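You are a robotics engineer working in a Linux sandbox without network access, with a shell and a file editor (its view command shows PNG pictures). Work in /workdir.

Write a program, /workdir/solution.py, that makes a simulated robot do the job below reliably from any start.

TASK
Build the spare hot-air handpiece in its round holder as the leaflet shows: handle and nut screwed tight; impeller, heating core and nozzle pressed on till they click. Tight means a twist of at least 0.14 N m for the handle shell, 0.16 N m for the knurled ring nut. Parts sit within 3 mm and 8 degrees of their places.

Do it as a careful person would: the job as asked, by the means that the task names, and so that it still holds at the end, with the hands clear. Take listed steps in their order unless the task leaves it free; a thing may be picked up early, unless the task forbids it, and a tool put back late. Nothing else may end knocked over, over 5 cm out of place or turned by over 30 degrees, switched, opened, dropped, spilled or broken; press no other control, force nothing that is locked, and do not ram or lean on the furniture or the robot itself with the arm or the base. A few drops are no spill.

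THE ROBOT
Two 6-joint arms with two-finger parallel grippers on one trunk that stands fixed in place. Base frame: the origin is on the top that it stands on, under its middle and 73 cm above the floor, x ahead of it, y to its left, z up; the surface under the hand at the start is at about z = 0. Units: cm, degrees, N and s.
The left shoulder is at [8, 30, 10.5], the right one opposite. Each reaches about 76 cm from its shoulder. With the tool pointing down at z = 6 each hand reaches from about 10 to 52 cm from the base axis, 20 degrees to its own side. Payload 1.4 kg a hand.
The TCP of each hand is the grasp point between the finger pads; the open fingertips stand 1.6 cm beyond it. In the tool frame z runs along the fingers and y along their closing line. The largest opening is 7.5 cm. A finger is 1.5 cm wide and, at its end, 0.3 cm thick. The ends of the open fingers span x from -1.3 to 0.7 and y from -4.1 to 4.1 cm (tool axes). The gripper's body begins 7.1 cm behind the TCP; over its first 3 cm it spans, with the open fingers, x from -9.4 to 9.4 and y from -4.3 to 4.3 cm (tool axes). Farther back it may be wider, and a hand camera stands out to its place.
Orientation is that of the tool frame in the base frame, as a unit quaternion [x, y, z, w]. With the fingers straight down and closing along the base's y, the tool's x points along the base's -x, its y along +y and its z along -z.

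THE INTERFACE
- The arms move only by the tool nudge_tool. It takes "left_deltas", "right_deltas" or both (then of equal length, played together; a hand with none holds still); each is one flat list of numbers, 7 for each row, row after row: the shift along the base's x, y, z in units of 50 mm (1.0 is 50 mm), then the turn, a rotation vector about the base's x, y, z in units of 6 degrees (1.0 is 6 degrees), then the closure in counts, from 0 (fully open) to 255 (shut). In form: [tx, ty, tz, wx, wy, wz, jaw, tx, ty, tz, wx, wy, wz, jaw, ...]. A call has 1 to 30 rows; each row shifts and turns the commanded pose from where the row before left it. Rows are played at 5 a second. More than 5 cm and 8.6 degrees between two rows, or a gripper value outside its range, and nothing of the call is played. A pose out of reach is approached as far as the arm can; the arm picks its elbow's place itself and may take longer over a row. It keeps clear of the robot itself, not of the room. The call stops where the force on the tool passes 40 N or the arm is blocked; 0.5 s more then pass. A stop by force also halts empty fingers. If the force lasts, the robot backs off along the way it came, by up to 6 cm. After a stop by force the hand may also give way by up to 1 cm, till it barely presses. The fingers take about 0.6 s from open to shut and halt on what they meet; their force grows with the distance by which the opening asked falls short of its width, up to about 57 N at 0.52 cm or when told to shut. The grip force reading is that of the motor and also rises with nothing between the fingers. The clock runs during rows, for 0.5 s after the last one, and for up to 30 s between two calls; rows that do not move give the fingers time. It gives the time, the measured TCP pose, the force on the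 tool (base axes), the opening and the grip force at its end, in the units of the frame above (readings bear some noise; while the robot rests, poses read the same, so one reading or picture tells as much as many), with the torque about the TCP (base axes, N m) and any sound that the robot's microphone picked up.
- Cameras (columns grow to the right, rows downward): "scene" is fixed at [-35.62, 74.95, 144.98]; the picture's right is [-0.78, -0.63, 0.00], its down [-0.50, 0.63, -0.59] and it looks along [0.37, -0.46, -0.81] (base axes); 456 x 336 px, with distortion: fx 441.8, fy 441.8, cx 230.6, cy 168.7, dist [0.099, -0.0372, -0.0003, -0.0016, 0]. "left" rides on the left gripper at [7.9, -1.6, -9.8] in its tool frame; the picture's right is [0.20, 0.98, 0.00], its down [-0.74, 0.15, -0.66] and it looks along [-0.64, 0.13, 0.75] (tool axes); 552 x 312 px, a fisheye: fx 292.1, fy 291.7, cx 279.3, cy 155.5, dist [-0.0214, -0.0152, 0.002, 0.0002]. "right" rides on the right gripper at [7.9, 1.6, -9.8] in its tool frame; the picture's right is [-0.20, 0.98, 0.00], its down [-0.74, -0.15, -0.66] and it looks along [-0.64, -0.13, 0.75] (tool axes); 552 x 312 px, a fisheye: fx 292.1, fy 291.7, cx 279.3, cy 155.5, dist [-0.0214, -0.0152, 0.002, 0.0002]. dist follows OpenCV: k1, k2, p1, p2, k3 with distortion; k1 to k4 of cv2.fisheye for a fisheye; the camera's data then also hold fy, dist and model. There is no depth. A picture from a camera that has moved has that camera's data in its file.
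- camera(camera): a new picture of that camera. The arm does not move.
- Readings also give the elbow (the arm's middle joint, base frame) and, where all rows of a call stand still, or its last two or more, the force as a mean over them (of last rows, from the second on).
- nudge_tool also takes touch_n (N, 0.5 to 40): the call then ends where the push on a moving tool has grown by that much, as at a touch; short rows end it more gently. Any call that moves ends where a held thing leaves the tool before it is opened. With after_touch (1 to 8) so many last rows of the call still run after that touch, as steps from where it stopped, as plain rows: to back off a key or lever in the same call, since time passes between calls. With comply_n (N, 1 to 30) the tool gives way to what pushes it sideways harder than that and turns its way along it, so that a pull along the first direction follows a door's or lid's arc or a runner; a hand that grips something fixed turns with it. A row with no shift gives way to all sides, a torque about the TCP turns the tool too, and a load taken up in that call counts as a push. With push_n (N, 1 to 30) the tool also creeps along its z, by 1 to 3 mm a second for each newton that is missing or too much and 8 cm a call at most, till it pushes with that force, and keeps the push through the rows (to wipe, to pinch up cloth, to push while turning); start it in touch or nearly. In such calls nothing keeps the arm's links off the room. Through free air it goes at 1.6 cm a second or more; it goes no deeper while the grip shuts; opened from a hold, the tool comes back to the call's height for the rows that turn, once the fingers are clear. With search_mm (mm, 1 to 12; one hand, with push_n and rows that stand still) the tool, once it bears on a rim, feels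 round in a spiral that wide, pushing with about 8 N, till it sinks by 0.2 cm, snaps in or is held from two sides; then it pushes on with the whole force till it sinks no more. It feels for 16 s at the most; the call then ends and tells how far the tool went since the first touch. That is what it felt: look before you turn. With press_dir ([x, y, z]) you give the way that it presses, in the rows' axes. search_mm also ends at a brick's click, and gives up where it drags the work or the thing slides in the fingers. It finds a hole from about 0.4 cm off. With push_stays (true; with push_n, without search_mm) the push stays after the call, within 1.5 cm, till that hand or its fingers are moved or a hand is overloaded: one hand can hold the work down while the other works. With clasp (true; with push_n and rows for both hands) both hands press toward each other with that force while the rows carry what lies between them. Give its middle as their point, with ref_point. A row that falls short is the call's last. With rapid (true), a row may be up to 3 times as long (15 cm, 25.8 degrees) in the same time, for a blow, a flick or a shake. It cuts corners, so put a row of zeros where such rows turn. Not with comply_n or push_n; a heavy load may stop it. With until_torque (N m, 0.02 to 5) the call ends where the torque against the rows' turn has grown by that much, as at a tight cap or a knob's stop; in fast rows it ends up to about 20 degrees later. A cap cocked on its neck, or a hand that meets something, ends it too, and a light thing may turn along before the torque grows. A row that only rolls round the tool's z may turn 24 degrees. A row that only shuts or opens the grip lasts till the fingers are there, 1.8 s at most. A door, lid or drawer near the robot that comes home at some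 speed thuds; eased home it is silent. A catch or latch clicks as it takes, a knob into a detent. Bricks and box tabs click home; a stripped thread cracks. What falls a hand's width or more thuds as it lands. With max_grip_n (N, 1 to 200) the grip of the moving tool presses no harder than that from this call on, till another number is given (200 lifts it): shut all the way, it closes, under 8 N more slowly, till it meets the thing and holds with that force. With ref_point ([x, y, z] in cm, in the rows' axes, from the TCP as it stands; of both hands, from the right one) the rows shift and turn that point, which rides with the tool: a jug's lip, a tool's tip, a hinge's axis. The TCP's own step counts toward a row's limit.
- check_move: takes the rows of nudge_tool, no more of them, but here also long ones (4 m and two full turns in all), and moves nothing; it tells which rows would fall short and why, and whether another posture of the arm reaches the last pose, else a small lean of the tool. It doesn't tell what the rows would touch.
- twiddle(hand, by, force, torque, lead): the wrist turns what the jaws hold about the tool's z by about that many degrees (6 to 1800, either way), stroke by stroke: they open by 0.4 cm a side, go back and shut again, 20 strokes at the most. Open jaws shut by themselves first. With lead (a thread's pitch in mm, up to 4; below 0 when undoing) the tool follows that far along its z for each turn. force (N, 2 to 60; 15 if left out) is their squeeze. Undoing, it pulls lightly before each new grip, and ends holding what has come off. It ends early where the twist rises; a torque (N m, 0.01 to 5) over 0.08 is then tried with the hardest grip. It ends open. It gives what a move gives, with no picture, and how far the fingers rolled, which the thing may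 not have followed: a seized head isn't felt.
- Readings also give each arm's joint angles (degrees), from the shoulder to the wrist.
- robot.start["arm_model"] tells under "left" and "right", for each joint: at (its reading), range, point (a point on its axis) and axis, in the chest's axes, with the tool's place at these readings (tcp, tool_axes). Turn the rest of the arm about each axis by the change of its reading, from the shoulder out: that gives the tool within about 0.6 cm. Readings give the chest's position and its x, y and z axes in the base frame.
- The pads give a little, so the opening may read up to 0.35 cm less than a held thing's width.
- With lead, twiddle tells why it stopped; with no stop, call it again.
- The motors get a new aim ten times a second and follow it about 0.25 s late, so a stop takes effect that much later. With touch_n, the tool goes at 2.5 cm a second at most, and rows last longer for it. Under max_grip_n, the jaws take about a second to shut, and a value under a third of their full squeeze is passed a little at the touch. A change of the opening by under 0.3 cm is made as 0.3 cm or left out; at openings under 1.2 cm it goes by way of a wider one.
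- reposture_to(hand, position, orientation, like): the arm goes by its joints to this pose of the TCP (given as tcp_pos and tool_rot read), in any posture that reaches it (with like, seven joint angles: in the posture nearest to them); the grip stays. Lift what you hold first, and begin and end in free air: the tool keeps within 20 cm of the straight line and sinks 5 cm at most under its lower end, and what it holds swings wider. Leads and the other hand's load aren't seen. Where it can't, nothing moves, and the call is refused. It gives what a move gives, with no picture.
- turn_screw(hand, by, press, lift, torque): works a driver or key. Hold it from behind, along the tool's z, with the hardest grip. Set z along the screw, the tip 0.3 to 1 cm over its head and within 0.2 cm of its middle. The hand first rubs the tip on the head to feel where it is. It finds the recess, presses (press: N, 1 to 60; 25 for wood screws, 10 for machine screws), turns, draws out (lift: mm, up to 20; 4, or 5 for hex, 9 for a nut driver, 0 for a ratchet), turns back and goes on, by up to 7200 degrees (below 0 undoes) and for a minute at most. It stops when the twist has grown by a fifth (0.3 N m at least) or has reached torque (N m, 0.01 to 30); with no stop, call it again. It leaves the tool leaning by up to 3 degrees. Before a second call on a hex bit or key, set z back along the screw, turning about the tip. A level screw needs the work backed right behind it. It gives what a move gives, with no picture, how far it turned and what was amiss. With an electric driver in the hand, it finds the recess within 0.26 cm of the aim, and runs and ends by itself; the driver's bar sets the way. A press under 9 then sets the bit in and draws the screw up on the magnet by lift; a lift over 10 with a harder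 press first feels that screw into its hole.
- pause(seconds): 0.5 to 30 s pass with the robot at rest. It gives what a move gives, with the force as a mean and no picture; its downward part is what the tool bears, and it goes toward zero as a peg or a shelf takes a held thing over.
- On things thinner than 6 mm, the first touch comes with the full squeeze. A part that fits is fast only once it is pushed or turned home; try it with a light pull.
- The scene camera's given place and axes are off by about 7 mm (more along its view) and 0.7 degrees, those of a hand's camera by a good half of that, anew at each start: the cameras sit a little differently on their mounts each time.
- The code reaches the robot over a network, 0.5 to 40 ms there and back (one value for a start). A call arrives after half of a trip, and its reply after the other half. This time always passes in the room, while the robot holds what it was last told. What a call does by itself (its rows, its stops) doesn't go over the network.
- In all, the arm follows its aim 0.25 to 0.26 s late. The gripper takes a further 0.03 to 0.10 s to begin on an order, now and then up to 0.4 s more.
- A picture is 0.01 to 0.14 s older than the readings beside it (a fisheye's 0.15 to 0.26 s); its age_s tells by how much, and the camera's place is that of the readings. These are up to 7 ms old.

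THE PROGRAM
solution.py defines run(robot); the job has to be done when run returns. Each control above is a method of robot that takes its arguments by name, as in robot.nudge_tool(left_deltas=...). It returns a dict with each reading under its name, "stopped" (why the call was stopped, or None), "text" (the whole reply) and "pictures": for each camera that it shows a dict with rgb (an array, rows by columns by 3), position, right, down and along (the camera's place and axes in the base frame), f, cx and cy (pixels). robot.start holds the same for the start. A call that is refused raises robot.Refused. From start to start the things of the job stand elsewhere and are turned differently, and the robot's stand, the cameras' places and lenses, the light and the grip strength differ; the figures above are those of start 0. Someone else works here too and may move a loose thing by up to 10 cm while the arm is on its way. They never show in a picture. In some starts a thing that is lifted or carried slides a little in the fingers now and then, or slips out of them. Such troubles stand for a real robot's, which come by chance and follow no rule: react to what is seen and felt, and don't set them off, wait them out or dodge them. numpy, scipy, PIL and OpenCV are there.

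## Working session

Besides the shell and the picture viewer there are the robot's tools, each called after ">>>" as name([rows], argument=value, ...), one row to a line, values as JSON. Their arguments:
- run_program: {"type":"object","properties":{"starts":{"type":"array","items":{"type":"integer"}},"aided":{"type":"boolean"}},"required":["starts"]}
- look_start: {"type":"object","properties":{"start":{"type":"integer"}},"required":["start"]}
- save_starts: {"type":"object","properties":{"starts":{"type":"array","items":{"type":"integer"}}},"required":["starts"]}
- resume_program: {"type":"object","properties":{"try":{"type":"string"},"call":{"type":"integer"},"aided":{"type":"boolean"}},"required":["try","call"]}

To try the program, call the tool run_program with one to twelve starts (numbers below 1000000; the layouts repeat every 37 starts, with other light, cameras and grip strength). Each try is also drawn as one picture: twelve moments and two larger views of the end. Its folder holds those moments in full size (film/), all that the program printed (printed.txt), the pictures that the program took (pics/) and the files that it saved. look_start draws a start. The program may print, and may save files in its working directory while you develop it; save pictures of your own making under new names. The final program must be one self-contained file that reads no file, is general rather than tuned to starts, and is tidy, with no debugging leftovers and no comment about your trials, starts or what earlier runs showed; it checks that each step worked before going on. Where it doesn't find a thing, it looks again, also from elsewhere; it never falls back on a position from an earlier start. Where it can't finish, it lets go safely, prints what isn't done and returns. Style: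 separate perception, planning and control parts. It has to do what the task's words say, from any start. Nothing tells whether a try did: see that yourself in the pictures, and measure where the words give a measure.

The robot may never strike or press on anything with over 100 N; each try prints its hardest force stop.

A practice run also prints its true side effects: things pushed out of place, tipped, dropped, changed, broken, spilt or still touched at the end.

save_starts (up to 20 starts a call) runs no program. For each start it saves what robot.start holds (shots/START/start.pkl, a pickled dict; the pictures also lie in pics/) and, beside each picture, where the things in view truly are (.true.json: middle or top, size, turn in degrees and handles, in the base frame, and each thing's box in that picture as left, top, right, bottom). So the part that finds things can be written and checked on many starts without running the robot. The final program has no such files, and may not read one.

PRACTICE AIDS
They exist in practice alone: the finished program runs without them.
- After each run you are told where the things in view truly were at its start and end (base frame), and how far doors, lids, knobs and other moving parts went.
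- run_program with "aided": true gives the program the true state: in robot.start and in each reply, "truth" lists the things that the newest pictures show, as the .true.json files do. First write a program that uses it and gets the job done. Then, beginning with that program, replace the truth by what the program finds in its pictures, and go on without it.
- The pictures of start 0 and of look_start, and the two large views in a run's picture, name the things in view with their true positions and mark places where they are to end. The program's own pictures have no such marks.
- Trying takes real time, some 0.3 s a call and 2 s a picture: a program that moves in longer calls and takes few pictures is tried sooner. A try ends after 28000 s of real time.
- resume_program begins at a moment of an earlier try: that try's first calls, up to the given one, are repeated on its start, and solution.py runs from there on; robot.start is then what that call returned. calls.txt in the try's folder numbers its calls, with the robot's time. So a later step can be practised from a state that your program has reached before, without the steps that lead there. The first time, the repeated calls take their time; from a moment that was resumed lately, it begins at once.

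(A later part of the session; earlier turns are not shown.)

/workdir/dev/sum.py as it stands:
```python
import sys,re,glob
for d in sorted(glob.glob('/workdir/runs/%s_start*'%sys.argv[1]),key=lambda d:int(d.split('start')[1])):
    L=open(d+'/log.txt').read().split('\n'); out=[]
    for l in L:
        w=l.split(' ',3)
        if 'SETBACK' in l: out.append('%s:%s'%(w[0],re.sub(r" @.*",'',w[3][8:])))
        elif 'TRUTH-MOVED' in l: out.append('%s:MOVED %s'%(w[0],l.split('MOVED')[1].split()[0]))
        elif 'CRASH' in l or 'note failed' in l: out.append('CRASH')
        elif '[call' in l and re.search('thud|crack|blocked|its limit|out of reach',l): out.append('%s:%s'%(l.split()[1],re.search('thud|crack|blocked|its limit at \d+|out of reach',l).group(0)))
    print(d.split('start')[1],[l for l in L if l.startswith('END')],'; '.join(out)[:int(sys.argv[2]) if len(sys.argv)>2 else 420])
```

>>> run_program(starts=[5,1,3,12,4,7,8,16,13,2,9,11], aided=true)

```text
start 5: the program ran to its end; ended at 1345 s after 1081 calls; force stops 0; side effects: none; picture: runs/035_start5/film.png
truly, at the start (base frame, cm): blower drum middle [58.9, 30.3, 2.0], turned 138.0 degrees; blower motor middle [23.6, 34.4, 2.6], turned 151.0 degrees; yellow damper ring middle [21.2, -1.2, 1.4], turned 39.0 degrees; blue grip sleeve middle [43.0, 28.6, 2.5], turned 50.0 degrees; red trim ring middle [31.6, -9.7, 0.6], turned -94.0 degrees; mica sleeve middle [41.8, -11.1, 2.5], turned -69.0 degrees; steel barrel middle [20.4, -25.4, 3.7], turned 91.0 degrees; orange insulating ring middle [34.7, -15.9, 0.4], turned -127.0 degrees; perforated heat guard middle [19.6, 14.4, 1.6], turned -166.0 degrees; white impeller middle [42.3, 8.3, 0.7], turned -28.0 degrees; handle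 shell middle [28.0, 21.2, 2.3], turned -86.0 degrees; ceramic heating core middle [24.2, -18.9, 0.9], turned -168.0 degrees; knurled ring nut middle [23.9, -10.0, 1.4], turned 152.0 degrees; brass nozzle middle [35.4, -24.1, 1.1], turned -5.0 degrees; scrap tray middle [26.5, -36.5, 0.9], turned -90.0 degrees; leaflet middle [49.4, -47.0, 13.3], turned -90.0 degrees
truly, at the end (base frame, cm): blower drum middle [32.0, 4.0, 2.8], turned -92.0 degrees; blue grip sleeve middle [33.0, 4.0, 10.9], turned 7.0 degrees; red trim ring middle [33.0, 3.9, 14.0], turned -76.0 degrees; steel barrel middle [33.1, 4.0, 19.7], turned 120.0 degrees; perforated heat guard middle [33.1, 4.0, 19.3], turned 165.0 degrees; handle shell middle [33.0, 4.0, 10.4], turned -45.0 degrees; knurled ring nut middle [33.0, 4.0, 16.3], turned 160.0 degrees; brass nozzle middle [33.1, 4.0, 24.1], turned -74.0 degrees; scrap tray middle [26.5, -36.5, 0.9], turned -90.0 degrees; new blue charging board middle [23.0, -47.5, 1.8], turned -90.0 degrees; white rest block middle [23.0, -47.5, 0.7], turned -90.0 degrees; leaflet middle [49.4, -47.0, 13.3], turned -90.0 degrees; orange back cover middle [19.5, -57.5, 3.4], turned -90.0 degrees
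Trying again, as the nozzle slipped out of the left hand.

start 1: the program ran to its end; ended at 1220 s after 935 calls; force stops 0; side effects: none; picture: runs/035_start1/film.png
truly, at the start (base frame, cm): blower drum middle [22.8, -4.5, 2.0], turned -167.0 degrees; blower motor middle [20.3, 18.9, 2.6], turned 133.0 degrees; yellow damper ring middle [35.9, 35.8, 1.4], turned -161.0 degrees; blue grip sleeve middle [39.1, 26.5, 2.5], turned 19.0 degrees; red trim ring middle [46.1, 10.6, 0.6], turned -169.0 degrees; mica sleeve middle [28.7, 11.5, 2.5], turned 84.0 degrees; steel barrel middle [34.4, -15.0, 3.7], turned -25.0 degrees; orange insulating ring middle [34.9, -7.2, 0.4], turned -152.0 degrees; perforated heat guard middle [12.8, -12.2, 1.6], turned 102.0 degrees; white impeller middle [40.9, -7.0, 0.7], turned -80.0 degrees; handle shell middle [20.6, 8.2, 2.3], turned -29.0 degrees; ceramic heating core middle [40.9, 13.0, 0.9], turned 89.0 degrees; knurled ring nut middle [42.1, -16.1, 1.4], turned 54.0 degrees; brass nozzle middle [20.9, -18.0, 1.1], turned 23.0 degrees; scrap tray middle [26.5, -36.5, 0.9], turned -90.0 degrees; leaflet middle [49.4, -47.0, 13.3], turned -90.0 degrees
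truly, at the end (base frame, cm): blower drum middle [32.0, 4.0, 2.8], turned -92.0 degrees; blue grip sleeve middle [33.0, 3.9, 10.9], turned -25.0 degrees; red trim ring middle [33.0, 3.9, 14.0], turned 175.0 degrees; steel barrel middle [33.0, 3.9, 19.7], turned 3.0 degrees; perforated heat guard middle [33.0, 3.9, 19.3], turned 148.0 degrees; handle shell middle [33.0, 3.9, 10.4], turned 43.0 degrees; knurled ring nut middle [33.0, 3.9, 16.3], turned 59.0 degrees; brass nozzle middle [33.0, 3.9, 24.1], turned 83.0 degrees; scrap tray middle [26.5, -36.5, 0.9], turned -90.0 degrees; new blue charging board middle [23.0, -47.5, 1.8], turned -90.0 degrees; white rest block middle [23.0, -47.5, 0.7], turned -90.0 degrees; orange back cover middle [19.5, -57.5, 3.4], turned -90.0 degrees; leaflet middle [49.4, -47.0, 13.3], turned -90.0 degrees
Trying again, as the nozzle has shifted.

start 3: the program ran to its end; ended at 1262 s after 982 calls; force stops 0; side effects: none; picture: runs/035_start3/film.png
truly, at the start (base frame, cm): blower drum middle [32.8, 39.2, 2.0], turned 34.0 degrees; blower motor middle [31.3, 23.6, 2.6], turned -134.0 degrees; yellow damper ring middle [24.1, 12.4, 1.4], turned 128.0 degrees; blue grip sleeve middle [40.5, 20.4, 2.5], turned 6.0 degrees; red trim ring middle [16.0, 28.4, 0.6], turned 155.0 degrees; mica sleeve middle [23.4, -17.3, 2.5], turned -113.0 degrees; steel barrel middle [23.8, -0.8, 3.7], turned -62.0 degrees; orange insulating ring middle [35.6, -4.6, 0.4], turned 98.0 degrees; perforated heat guard middle [22.4, 21.1, 1.6], turned -135.0 degrees; white impeller middle [38.5, 48.4, 0.7], turned 85.0 degrees; handle shell middle [17.8, 38.9, 2.3], turned -152.0 degrees; ceramic heating core middle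 [34.5, 1.9, 0.9], turned 1.0 degrees; knurled ring nut middle [38.3, 6.7, 1.4], turned -84.0 degrees; brass nozzle middle [13.6, -7.4, 1.1], turned 123.0 degrees; leaflet middle [49.4, -37.0, 13.3], turned -90.0 degrees; scrap tray middle [26.5, -26.5, 0.9], turned -90.0 degrees
truly, at the end (base frame, cm): blower drum middle [32.0, 14.0, 2.8], turned -92.0 degrees; blue grip sleeve middle [33.0, 13.9, 10.9], turned 7.0 degrees; red trim ring middle [33.0, 13.9, 14.0], turned -158.0 degrees; steel barrel middle [33.0, 13.9, 19.7], turned -30.0 degrees; perforated heat guard middle [33.1, 13.9, 19.3], turned -179.0 degrees; handle shell middle [33.0, 13.9, 10.4], turned 8.0 degrees; knurled ring nut middle [33.0, 13.9, 16.3], turned -137.0 degrees; brass nozzle middle [33.0, 13.9, 24.1], turned -146.0 degrees; new blue charging board middle [23.0, -37.5, 1.8], turned -90.0 degrees; white rest block middle [23.0, -37.5, 0.7], turned -90.0 degrees; orange back cover middle [19.5, -47.5, 3.4], turned -90.0 degrees; scrap tray middle [26.5, -26.5, 0.9], turned -90.0 degrees; leaflet middle [49.4, -37.0, 13.3], turned -90.0 degrees; green round cell middle [24.2, -69.6, 3.7], turned -90.0 degrees; leaflet middle [59.7, 21.8, 13.3], turned -85.0 degrees; green round cell middle [19.8, -69.6, 3.7], turned -90.0 degrees
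Trying again, as the right hand's fingers met something.

start 12: the program ran to its end; ended at 1308 s after 1032 calls; force stops 0; side effects: none; picture: runs/035_start12/film.png
truly, at the start (base frame, cm): blower drum middle [33.1, 23.8, 2.0], turned 96.0 degrees; blower motor middle [15.6, 19.4, 2.6], turned 133.0 degrees; yellow damper ring middle [40.0, 13.3, 1.4], turned -10.0 degrees; blue grip sleeve middle [26.0, 12.8, 2.5], turned 58.0 degrees; red trim ring middle [32.6, 40.0, 0.6], turned 11.0 degrees; mica sleeve middle [43.0, 7.1, 2.5], turned 176.0 degrees; steel barrel middle [10.1, -15.8, 3.7], turned -138.0 degrees; orange insulating ring middle [42.7, 20.0, 0.4], turned -1.0 degrees; perforated heat guard middle [28.0, -3.3, 1.6], turned 73.0 degrees; white impeller middle [52.3, 32.4, 0.7], turned 121.0 degrees; handle shell middle [13.2, 8.6, 2.3], turned -16.0 degrees; ceramic heating core middle [16.5, -31.9, 0.9], turned -178.0 degrees; knurled ring nut middle [25.6, 2.7, 1.4], turned -2.0 degrees; brass nozzle middle [40.9, -13.3, 1.1], turned -42.0 degrees; scrap tray middle [26.5, -36.5, 0.9], turned -90.0 degrees; leaflet middle [49.4, -47.0, 13.3], turned -90.0 degrees
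truly, at the end (base frame, cm): blower drum middle [32.0, 4.0, 2.8], turned -92.0 degrees; blue grip sleeve middle [33.0, 3.9, 10.9], turned 43.0 degrees; red trim ring middle [33.0, 3.9, 14.0], turned -47.0 degrees; steel barrel middle [33.0, 3.9, 19.7], turned -94.0 degrees; perforated heat guard middle [33.0, 3.9, 19.3], turned 74.0 degrees; handle shell middle [33.0, 3.9, 10.4], turned 45.0 degrees; knurled ring nut middle [33.0, 3.9, 16.3], turned 18.0 degrees; brass nozzle middle [33.0, 4.0, 24.1], turned -166.0 degrees; scrap tray middle [26.5, -36.5, 0.9], turned -90.0 degrees; new blue charging board middle [23.0, -47.5, 1.8], turned -90.0 degrees; white rest block middle [23.0, -47.5, 0.7], turned -90.0 degrees; orange back cover middle [19.5, -57.5, 3.4], turned -90.0 degrees; leaflet middle [49.4, -47.0, 13.3], turned -90.0 degrees

start 4: the program ran to its end; ended at 1346 s after 1009 calls; force stops 0; side effects: none; picture: runs/035_start4/film.png
truly, at the start (base frame, cm): blower drum middle [14.3, 51.2, 2.0], turned 18.0 degrees; blower motor middle [27.1, 48.3, 2.6], turned -64.0 degrees; yellow damper ring middle [25.2, 61.1, 1.4], turned 21.0 degrees; blue grip sleeve middle [16.3, 60.6, 2.5], turned 62.0 degrees; red trim ring middle [16.3, 40.0, 0.6], turned -54.0 degrees; mica sleeve middle [15.5, 21.5, 2.5], turned -162.0 degrees; steel barrel middle [29.9, 20.3, 3.7], turned 112.0 degrees; orange insulating ring middle [12.5, 4.2, 0.4], turned 148.0 degrees; perforated heat guard middle [23.3, 35.4, 1.6], turned 95.0 degrees; white impeller middle [41.0, 62.8, 0.7], turned 84.0 degrees; handle shell middle [42.4, 44.1, 6.6], turned -104.0 degrees; ceramic heating core middle [24.6, 27.9, 0.9], turned -133.0 degrees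; knurled ring nut middle [43.0, 35.4, 1.4], turned 121.0 degrees; brass nozzle middle [29.6, 8.8, 1.1], turned -96.0 degrees; leaflet middle [49.6, -17.1, 13.3], turned -89.0 degrees; orange back cover middle [19.5, -27.5, 3.4], turned -90.0 degrees
truly, at the end (base frame, cm): blower drum middle [32.0, 34.0, 2.8], turned -92.0 degrees; blue grip sleeve middle [33.0, 33.9, 10.9], turned 2.0 degrees; red trim ring middle [33.0, 33.9, 14.0], turned -113.0 degrees; steel barrel middle [33.0, 34.0, 19.7], turned 136.0 degrees; perforated heat guard middle [33.0, 33.9, 19.3], turned 47.0 degrees; handle shell middle [33.0, 33.9, 10.4], turned 59.0 degrees; knurled ring nut middle [33.0, 33.9, 16.3], turned 66.0 degrees; brass nozzle middle [33.1, 34.0, 24.1], turned -135.0 degrees; orange back cover middle [19.5, -27.5, 3.4], turned -90.0 degrees; green round cell middle [24.2, -49.6, 3.7], turned -90.0 degrees; green round cell middle [19.8, -49.6, 3.7], turned -90.0 degrees; wooden cell block middle [22.0, -54.0, 0.8], turned -90.0 degrees; new blue charging board middle [23.0, -17.5, 1.8], turned -90.0 degrees; white rest block middle [23.0, -17.5, 0.7], turned -90.0 degrees; green round cell middle [19.8, -58.4, 3.7], turned -90.0 degrees; yellow cell spacer middle [6.5, -48.0, 1.1], turned -90.0 degrees
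Trying again, as the drum slipped out of the left hand.
Trying again, as a part is not where it was.

start 7: the program ran to its end; ended at 1360 s after 1028 calls; force stops 0; side effects: none; picture: runs/035_start7/film.png
truly, at the start (base frame, cm): blower drum middle [56.3, 55.0, 2.0], turned -126.0 degrees; blower motor middle [15.2, 49.5, 2.6], turned -162.0 degrees; yellow damper ring middle [18.6, 63.3, 1.4], turned 72.0 degrees; blue grip sleeve middle [26.4, 39.4, 2.5], turned -43.0 degrees; red trim ring middle [33.8, 35.1, 0.6], turned -84.0 degrees; mica sleeve middle [13.4, 28.0, 2.5], turned -1.0 degrees; steel barrel middle [6.3, 9.0, 3.7], turned 102.0 degrees; orange insulating ring middle [38.6, -1.8, 0.4], turned -70.0 degrees; perforated heat guard middle [29.7, 2.0, 1.6], turned 37.0 degrees; white impeller middle [35.1, 58.6, 0.7], turned -118.0 degrees; handle shell middle [29.5, 49.9, 2.3], turned -142.0 degrees; ceramic heating core middle [10.6, 0.8, 0.9], turned -140.0 degrees; knurled ring nut middle [26.2, 14.8, 1.4], turned 179.0 degrees; brass nozzle middle [22.6, 29.6, 1.1], turned 22.0 degrees; leaflet middle [49.4, -27.0, 13.3], turned -90.0 degrees; new blue charging board middle [23.0, -27.5, 1.8], turned -90.0 degrees
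truly, at the end (base frame, cm): blower drum middle [31.9, 24.0, 2.8], turned -92.0 degrees; blue grip sleeve middle [33.0, 23.9, 10.9], turned -101.0 degrees; red trim ring middle [33.0, 23.9, 14.0], turned -112.0 degrees; steel barrel middle [33.0, 24.0, 19.7], turned -167.0 degrees; perforated heat guard middle [33.0, 24.0, 19.3], turned 69.0 degrees; handle shell middle [33.0, 23.9, 10.4], turned 44.0 degrees; knurled ring nut middle [33.0, 23.9, 16.3], turned -130.0 degrees; brass nozzle middle [33.0, 24.0, 24.1], turned -173.0 degrees; orange back cover middle [19.5, -37.5, 3.4], turned -90.0 degrees; new blue charging board middle [23.0, -27.5, 1.8], turned -90.0 degrees; white rest block middle [23.0, -27.5, 0.7], turned -90.0 degrees; leaflet middle [49.4, -27.0, 13.3], turned -90.0 degrees; green round cell middle [24.2, -59.6, 3.7], turned -90.0 degrees; green round cell middle [19.8, -59.6, 3.7], turned -90.0 degrees; scrap tray middle [26.5, -16.5, 0.9], turned -90.0 degrees; wooden cell block middle [22.0, -64.0, 0.8], turned -90.0 degrees
Trying again, as a part is not where it was.

start 8: the program ran to its end; ended at 1252 s after 934 calls; force stops 0; side effects: none; picture: runs/035_start8/film.png
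truly, at the start (base frame, cm): blower drum middle [26.5, 40.0, 2.0], turned 129.0 degrees; blower motor middle [4.7, 42.7, 2.6], turned 17.0 degrees; yellow damper ring middle [15.0, 53.6, 1.4], turned -83.0 degrees; blue grip sleeve middle [32.7, 50.4, 2.5], turned 167.0 degrees; red trim ring middle [21.1, 27.3, 0.6], turned -137.0 degrees; mica sleeve middle [16.7, 8.4, 2.5], turned 84.0 degrees; steel barrel middle [23.9, 13.7, 3.7], turned -1.0 degrees; orange insulating ring middle [29.4, 15.1, 0.4], turned -12.0 degrees; perforated heat guard middle [42.0, 2.1, 1.6], turned -59.0 degrees; white impeller middle [43.1, 58.9, 0.7], turned 69.0 degrees; handle shell middle [42.1, 25.6, 2.6], turned -142.0 degrees; ceramic heating core middle [27.9, 8.5, 0.9], turned 17.0 degrees; knurled ring nut middle [6.5, 13.6, 1.4], turned 18.0 degrees; brass nozzle middle [27.5, 3.0, 1.1], turned -9.0 degrees; leaflet middle [49.4, -27.0, 13.3], turned -90.0 degrees; new blue charging board middle [23.0, -27.5, 1.8], turned -90.0 degrees
truly, at the end (base frame, cm): blower drum middle [32.0, 24.0, 2.8], turned -92.0 degrees; blue grip sleeve middle [33.0, 24.0, 10.9], turned 122.0 degrees; red trim ring middle [33.0, 23.9, 14.0], turned 179.0 degrees; steel barrel middle [33.1, 24.0, 19.7], turned 31.0 degrees; perforated heat guard middle [33.1, 24.0, 19.3], turned -28.0 degrees; handle shell middle [33.0, 24.0, 10.4], turned -79.0 degrees; knurled ring nut middle [33.0, 24.0, 16.3], turned 68.0 degrees; brass nozzle middle [33.1, 24.0, 24.1], turned 16.0 degrees; orange back cover middle [19.5, -37.5, 3.4], turned -90.0 degrees; new blue charging board middle [23.0, -27.5, 1.8], turned -90.0 degrees; white rest block middle [23.0, -27.5, 0.7], turned -90.0 degrees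; leaflet middle [49.4, -27.0, 13.3], turned -90.0 degrees; green round cell middle [24.2, -59.6, 3.7], turned -90.0 degrees; scrap tray middle [26.5, -16.5, 0.9], turned -90.0 degrees; green round cell middle [19.8, -59.6, 3.7], turned -90.0 degrees; wooden cell block middle [22.0, -64.0, 0.8], turned -90.0 degrees
Trying again, as the nozzle has shifted.

start 16: the program ran to its end; ended at 1463 s after 1372 calls; force stops 0; side effects: hg heater is still touched; picture: runs/035_start16/film.png
truly, at the start (base frame, cm): blower drum middle [20.8, -29.9, 2.0], turned -111.0 degrees; blower motor middle [32.5, -25.4, 2.6], turned -114.0 degrees; yellow damper ring middle [18.1, -7.4, 1.4], turned -28.0 degrees; blue grip sleeve middle [38.2, 15.6, 2.5], turned 71.0 degrees; red trim ring middle [36.1, 3.0, 0.6], turned 170.0 degrees; mica sleeve middle [25.3, -19.3, 2.5], turned -107.0 degrees; steel barrel middle [39.5, -29.4, 3.7], turned 148.0 degrees; orange insulating ring middle [37.8, -4.3, 0.4], turned -138.0 degrees; perforated heat guard middle [37.7, -15.8, 1.6], turned 82.0 degrees; white impeller middle [14.0, 20.1, 0.7], turned -85.0 degrees; handle shell middle [11.6, 5.7, 2.3], turned -62.0 degrees; ceramic heating core middle [24.8, 6.8, 0.9], turned -22.0 degrees; knurled ring nut middle [25.9, -3.5, 1.4], turned 34.0 degrees; brass nozzle middle [19.0, -13.8, 1.1], turned 16.0 degrees; leaflet middle [53.9, -16.2, 13.3], turned -91.0 degrees; scrap tray middle [21.5, -51.5, 0.9], turned -90.0 degrees
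truly, at the end (base frame, cm): blower drum middle [27.0, -11.1, 2.8], turned -91.0 degrees; blue grip sleeve middle [28.0, -11.1, 10.9], turned 41.0 degrees; red trim ring middle [28.0, -11.1, 14.0], turned 155.0 degrees; mica sleeve middle [25.3, -19.3, 2.5], turned -107.0 degrees; steel barrel middle [39.5, -29.4, 3.7], turned 148.0 degrees; orange insulating ring middle [37.8, -4.3, 0.4], turned -138.0 degrees; perforated heat guard middle [37.7, -15.8, 1.6], turned 82.0 degrees; handle shell middle [28.0, -11.1, 10.4], turned -90.0 degrees; ceramic heating core middle [27.4, 37.3, 19.2], turned -161.0 degrees; knurled ring nut middle [25.9, -3.5, 1.4], turned 34.0 degrees; brass nozzle middle [12.5, -8.9, 1.1], turned 112.0 degrees; scrap tray middle [21.5, -51.5, 0.9], turned -90.0 degrees; leaflet middle [44.4, -62.0, 13.3], turned -90.0 degrees; new blue charging board middle [18.0, -62.5, 1.8], turned -90.0 degrees; white rest block middle [18.0, -62.5, 0.7], turned -90.0 degrees; leaflet middle [53.9, -16.2, 13.3], turned -91.0 degrees
Trying again, as the right hand's fingers met something.
Trying again, as the right hand's fingers met something.
Trying again, as the handle does not slide home.
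Trying again, as the core does not slide home.
Trying again, as a part is not where it was.
Trying again, as the core does not slide home.
Trying again, as the core does not slide home.
Trying again, as there is no place for the core.
Trying again, as there is no place for the core.
Trying again, as there is no place for the core.
Trying again, as there is no place for the core.
Trying again, as there is no place for the core.
Stopped, as the core could not be fitted. Not done: core, mica, barrel, insulator, nut, guard, nozzle

start 13: the program ran to its end; ended at 1257 s after 986 calls; force stops 0; side effects: none; picture: runs/035_start13/film.png
truly, at the start (base frame, cm): blower drum middle [41.8, 25.6, 2.0], turned 62.0 degrees; blower motor middle [16.2, 18.8, 2.6], turned -72.0 degrees; yellow damper ring middle [28.8, 28.5, 1.4], turned -158.0 degrees; blue grip sleeve middle [43.6, 17.2, 2.5], turned 67.0 degrees; red trim ring middle [28.8, -15.2, 0.6], turned 178.0 degrees; mica sleeve middle [42.6, -14.1, 2.5], turned -138.0 degrees; steel barrel middle [21.9, -18.9, 3.7], turned -27.0 degrees; orange insulating ring middle [27.7, -21.1, 0.4], turned -61.0 degrees; perforated heat guard middle [35.6, -22.6, 1.6], turned 146.0 degrees; white impeller middle [25.5, 36.6, 0.7], turned 146.0 degrees; handle shell middle [26.7, 2.6, 2.7], turned 65.0 degrees; ceramic heating core middle [43.2, -4.2, 0.9], turned -113.0 degrees; knurled ring nut middle [13.2, -17.3, 1.4], turned -27.0 degrees; brass nozzle middle [12.3, 4.2, 1.1], turned -126.0 degrees; scrap tray middle [26.5, -36.5, 0.9], turned -90.0 degrees; leaflet middle [49.4, -47.0, 13.3], turned -90.0 degrees
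truly, at the end (base frame, cm): blower drum middle [32.0, 4.0, 2.8], turned -92.0 degrees; blue grip sleeve middle [33.0, 3.9, 10.9], turned 38.0 degrees; red trim ring middle [33.0, 3.9, 14.0], turned -167.0 degrees; steel barrel middle [33.0, 3.9, 19.7], turned 0.0 degrees; perforated heat guard middle [33.1, 3.9, 19.3], turned 162.0 degrees; handle shell middle [33.0, 3.9, 10.4], turned 85.0 degrees; knurled ring nut middle [33.0, 3.9, 16.3], turned 53.0 degrees; brass nozzle middle [33.0, 3.9, 24.1], turned 16.0 degrees; scrap tray middle [26.5, -36.5, 0.9], turned -90.0 degrees; new blue charging board middle [23.0, -47.5, 1.8], turned -90.0 degrees; white rest block middle [23.0, -47.5, 0.7], turned -90.0 degrees; orange back cover middle [19.5, -57.5, 3.4], turned -90.0 degrees; leaflet middle [49.4, -47.0, 13.3], turned -90.0 degrees
Trying again, as a part is not where it was.
Trying again, as a part is not where it was.

start 2: the program ran to its end; ended at 1263 s after 954 calls; force stops 0; side effects: none; picture: runs/035_start2/film.png
truly, at the start (base frame, cm): blower drum middle [45.0, 26.5, 2.0], turned 13.0 degrees; blower motor middle [42.3, 35.3, 2.6], turned 116.0 degrees; yellow damper ring middle [34.3, 44.8, 1.4], turned -46.0 degrees; blue grip sleeve middle [41.2, 56.2, 2.5], turned -21.0 degrees; red trim ring middle [13.1, 49.0, 0.6], turned 153.0 degrees; steel barrel middle [7.7, 12.2, 3.7], turned -74.0 degrees; orange insulating ring middle [20.4, 23.6, 0.4], turned 160.0 degrees; perforated heat guard middle [15.4, 9.4, 1.6], turned -160.0 degrees; white impeller middle [36.7, 32.6, 0.7], turned -72.0 degrees; handle shell middle [24.6, 47.1, 2.3], turned 89.0 degrees; ceramic heating core middle [29.5, 35.7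, 0.9], turned -27.0 degrees; knurled ring nut middle [28.2, -3.1, 1.4], turned -15.0 degrees; brass nozzle middle [36.9, 11.5, 1.1], turned -160.0 degrees; leaflet middle [49.4, -27.0, 13.3], turned -90.0 degrees; new blue charging board middle [23.0, -27.5, 1.8], turned -90.0 degrees; white rest block middle [23.0, -27.5, 0.7], turned -90.0 degrees
truly, at the end (base frame, cm): blower drum middle [32.0, 24.0, 2.8], turned -93.0 degrees; blue grip sleeve middle [33.0, 23.9, 10.9], turned -66.0 degrees; red trim ring middle [33.0, 23.9, 14.0], turned 49.0 degrees; steel barrel middle [33.0, 23.9, 19.7], turned -29.0 degrees; perforated heat guard middle [33.0, 24.0, 19.3], turned -145.0 degrees; handle shell middle [33.0, 23.9, 10.4], turned -3.0 degrees; knurled ring nut middle [33.0, 23.9, 16.3], turned 49.0 degrees; brass nozzle middle [33.0, 23.9, 24.1], turned 16.0 degrees; orange back cover middle [19.5, -37.5, 3.4], turned -90.0 degrees; new blue charging board middle [23.0, -27.5, 1.8], turned -90.0 degrees; white rest block middle [23.0, -27.5, 0.7], turned -90.0 degrees; leaflet middle [49.4, -27.0, 13.3], turned -90.0 degrees; scrap tray middle [26.5, -16.5, 0.9], turned -90.0 degrees; green round cell middle [24.2, -59.6, 3.7], turned -90.0 degrees; green round cell middle [19.8, -59.6, 3.7], turned -90.0 degrees; wooden cell block middle [22.0, -64.0, 0.8], turned -90.0 degrees
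Trying again, as the right hand's fingers met something.

start 9: the program ran to its end; ended at 1306 s after 962 calls; force stops 0; side effects: none; picture: runs/035_start9/film.png
truly, at the start (base frame, cm): blower drum middle [11.6, -13.9, 2.0], turned 134.0 degrees; blower motor middle [46.0, 12.8, 2.6], turned -8.0 degrees; yellow damper ring middle [31.3, 38.4, 1.4], turned 100.0 degrees; blue grip sleeve middle [26.5, 26.2, 2.5], turned -150.0 degrees; red trim ring middle [42.9, 20.7, 0.6], turned -6.0 degrees; mica sleeve middle [10.9, 11.3, 2.5], turned -43.0 degrees; steel barrel middle [33.9, -15.0, 3.7], turned 131.0 degrees; orange insulating ring middle [31.3, 17.8, 0.4], turned 0.0 degrees; perforated heat guard middle [28.0, -26.7, 1.6], turned -171.0 degrees; white impeller middle [16.5, 9.2, 0.7], turned 52.0 degrees; handle shell middle [25.4, 0.5, 2.3], turned -82.0 degrees; ceramic heating core middle [36.7, -6.5, 0.9], turned 154.0 degrees; knurled ring nut middle [42.2, 0.9, 1.4], turned -94.0 degrees; brass nozzle middle [40.1, 10.0, 1.1], turned -18.0 degrees; scrap tray middle [26.5, -36.5, 0.9], turned -90.0 degrees; leaflet middle [49.4, -47.0, 13.3], turned -90.0 degrees
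truly, at the end (base frame, cm): blower drum middle [32.0, 4.0, 2.8], turned -91.0 degrees; blue grip sleeve middle [33.0, 4.1, 10.9], turned -176.0 degrees; red trim ring middle [33.0, 4.0, 14.0], turned -33.0 degrees; steel barrel middle [33.0, 4.0, 19.7], turned 150.0 degrees; perforated heat guard middle [33.0, 4.0, 19.3], turned -137.0 degrees; handle shell middle [33.0, 4.0, 10.4], turned -31.0 degrees; knurled ring nut middle [33.0, 4.0, 16.3], turned -100.0 degrees; brass nozzle middle [33.0, 4.0, 24.1], turned 0.0 degrees; scrap tray middle [26.5, -36.5, 0.9], turned -90.0 degrees; new blue charging board middle [23.0, -47.5, 1.8], turned -90.0 degrees; white rest block middle [23.0, -47.5, 0.7], turned -90.0 degrees; orange back cover middle [19.5, -57.5, 3.4], turned -90.0 degrees; leaflet middle [49.4, -47.0, 13.3], turned -90.0 degrees; leaflet middle [60.1, 9.7, 13.3], turned -88.0 degrees
Trying again, as the left hand's fingers met something.

start 11: the program ran to its end; ended at 1307 s after 1064 calls; force stops 0; side effects: none; picture: runs/035_start11/film.png
truly, at the start (base frame, cm): blower drum middle [15.1, 15.5, 2.0], turned 100.0 degrees; blower motor middle [35.1, 32.1, 2.6], turned -165.0 degrees; yellow damper ring middle [33.5, 42.1, 1.4], turned -152.0 degrees; blue grip sleeve middle [21.3, 4.1, 2.5], turned 59.0 degrees; red trim ring middle [34.7, 16.7, 0.6], turned 91.0 degrees; mica sleeve middle [29.3, -22.8, 2.5], turned -86.0 degrees; steel barrel middle [14.7, -22.6, 3.7], turned -146.0 degrees; orange insulating ring middle [43.8, 5.3, 0.4], turned -7.0 degrees; perforated heat guard middle [26.7, -8.2, 1.6], turned 80.0 degrees; white impeller middle [18.3, -7.6, 0.7], turned -131.0 degrees; handle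 shell middle [19.0, 31.9, 2.3], turned 115.0 degrees; ceramic heating core middle [43.6, -20.1, 0.9], turned 109.0 degrees; knurled ring nut middle [43.4, -4.2, 1.4], turned 163.0 degrees; brass nozzle middle [36.9, -27.9, 1.1], turned 3.0 degrees; scrap tray middle [26.5, -36.5, 0.9], turned -90.0 degrees; leaflet middle [49.8, -47.0, 13.3], turned -91.0 degrees
truly, at the end (base frame, cm): blower drum middle [32.0, 4.0, 2.8], turned -92.0 degrees; blue grip sleeve middle [33.0, 3.9, 10.9], turned 56.0 degrees; red trim ring middle [33.0, 3.9, 14.0], turned 74.0 degrees; steel barrel middle [33.1, 4.0, 19.7], turned -106.0 degrees; perforated heat guard middle [33.1, 4.0, 19.3], turned 91.0 degrees; handle shell middle [33.0, 3.9, 10.4], turned -47.0 degrees; knurled ring nut middle [33.0, 3.9, 16.3], turned -178.0 degrees; brass nozzle middle [33.1, 4.0, 24.1], turned 110.0 degrees; scrap tray middle [26.5, -36.5, 0.9], turned -90.0 degrees; new blue charging board middle [23.0, -47.5, 1.8], turned -90.0 degrees; white rest block middle [23.0, -47.5, 0.7], turned -90.0 degrees; leaflet middle [49.8, -47.0, 13.3], turned -91.0 degrees; orange back cover middle [19.5, -57.5, 3.4], turned -90.0 degrees
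```

```bash
cd /workdir && wc -l src/*.py && python dev/sum.py 035 | head -120
```

```text
   438 src/a_geometry.py
   436 src/b_perception.py
   336 src/c_search.py
   638 src/d_planning.py
   196 src/e_control.py
   559 src/f_job.py
  2603 total
1 ["END ['nozzle'] 14 t=1220 w=919"] 223:out of reach; 224:out of reach; 881:MOVED nozzle; 885:the nozzle has shifted
2 ["END ['nozzle'] 14 t=1263 w=918"] 289:out of reach; 730:the right hand's fingers met something
3 ["END ['nozzle'] 14 t=1262 w=949"] 438:out of reach; 439:out of reach; 439:the right hand's fingers met something; 929:MOVED nozzle
4 ["END ['nozzle'] 14 t=1346 w=990"] 89:the drum slipped out of the left hand; 469:MOVED core; 690:MOVED insulator; 691:MOVED insulator; 692:a part is not where it was; 968:MOVED nozzle
5 ["END ['nozzle'] 14 t=1345 w=978"] 994:the nozzle slipped out of the left hand; 1022:MOVED nozzle
7 ["END ['nozzle'] 14 t=1360 w=991"] 255:MOVED nozzle; 397:MOVED trim; 398:a part is not where it was
8 ["END ['nozzle'] 14 t=1252 w=917"] 848:MOVED nozzle; 874:MOVED nozzle; 879:the nozzle has shifted
9 ["END ['nozzle'] 14 t=1306 w=971"] 85:out of reach; 866:blocked; 867:blocked; 868:blocked; 868:the left hand's fingers met something; 910:MOVED nozzle
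11 ["END ['nozzle'] 14 t=1307 w=983"] 88:out of reach; 89:out of reach; 90:out of reach; 91:out of reach; 92:out of reach; 1009:MOVED nozzle; 1011:out of reach; 1012:out of reach
12 ["END ['nozzle'] 14 t=1308 w=945"] 980:MOVED nozzle
13 ["END ['nozzle'] 14 t=1257 w=938"] 76:MOVED drum; 77:MOVED drum; 78:a part is not where it was; 107:MOVED handle; 108:MOVED handle; 108:MOVED nozzle; 109:MOVED nozzle; 118:a part is not where it was; 935:MOVED nozzle
16 ["END ['trim'] 7 t=1462 w=1060"] 207:out of reach; 207:the right hand's fingers met something; 231:the right hand's fingers met something; 328:MOVED nozzle; 514:the handle does not slide home; 664:out of reach; 665:out of reach; 666:out of reach; 667:out of reach; 1003:the core does not slide home; 1013:MOVED core; 1018:a part is not where it was; 1195:the core does not slide home; 1364:the core does not slide home; 1365:there is no place for the co/workdir/dev/sum.py:9: SyntaxWarning: invalid escape sequence '\d'
  elif '[call' in l and re.search('thud|crack|blocked|its limit|out of reach',l): out.append('%s:%s'%(l.split()[1],re.search('thud|crack|blocked|its limit at \d+|out of reach',l).group(0)))
```

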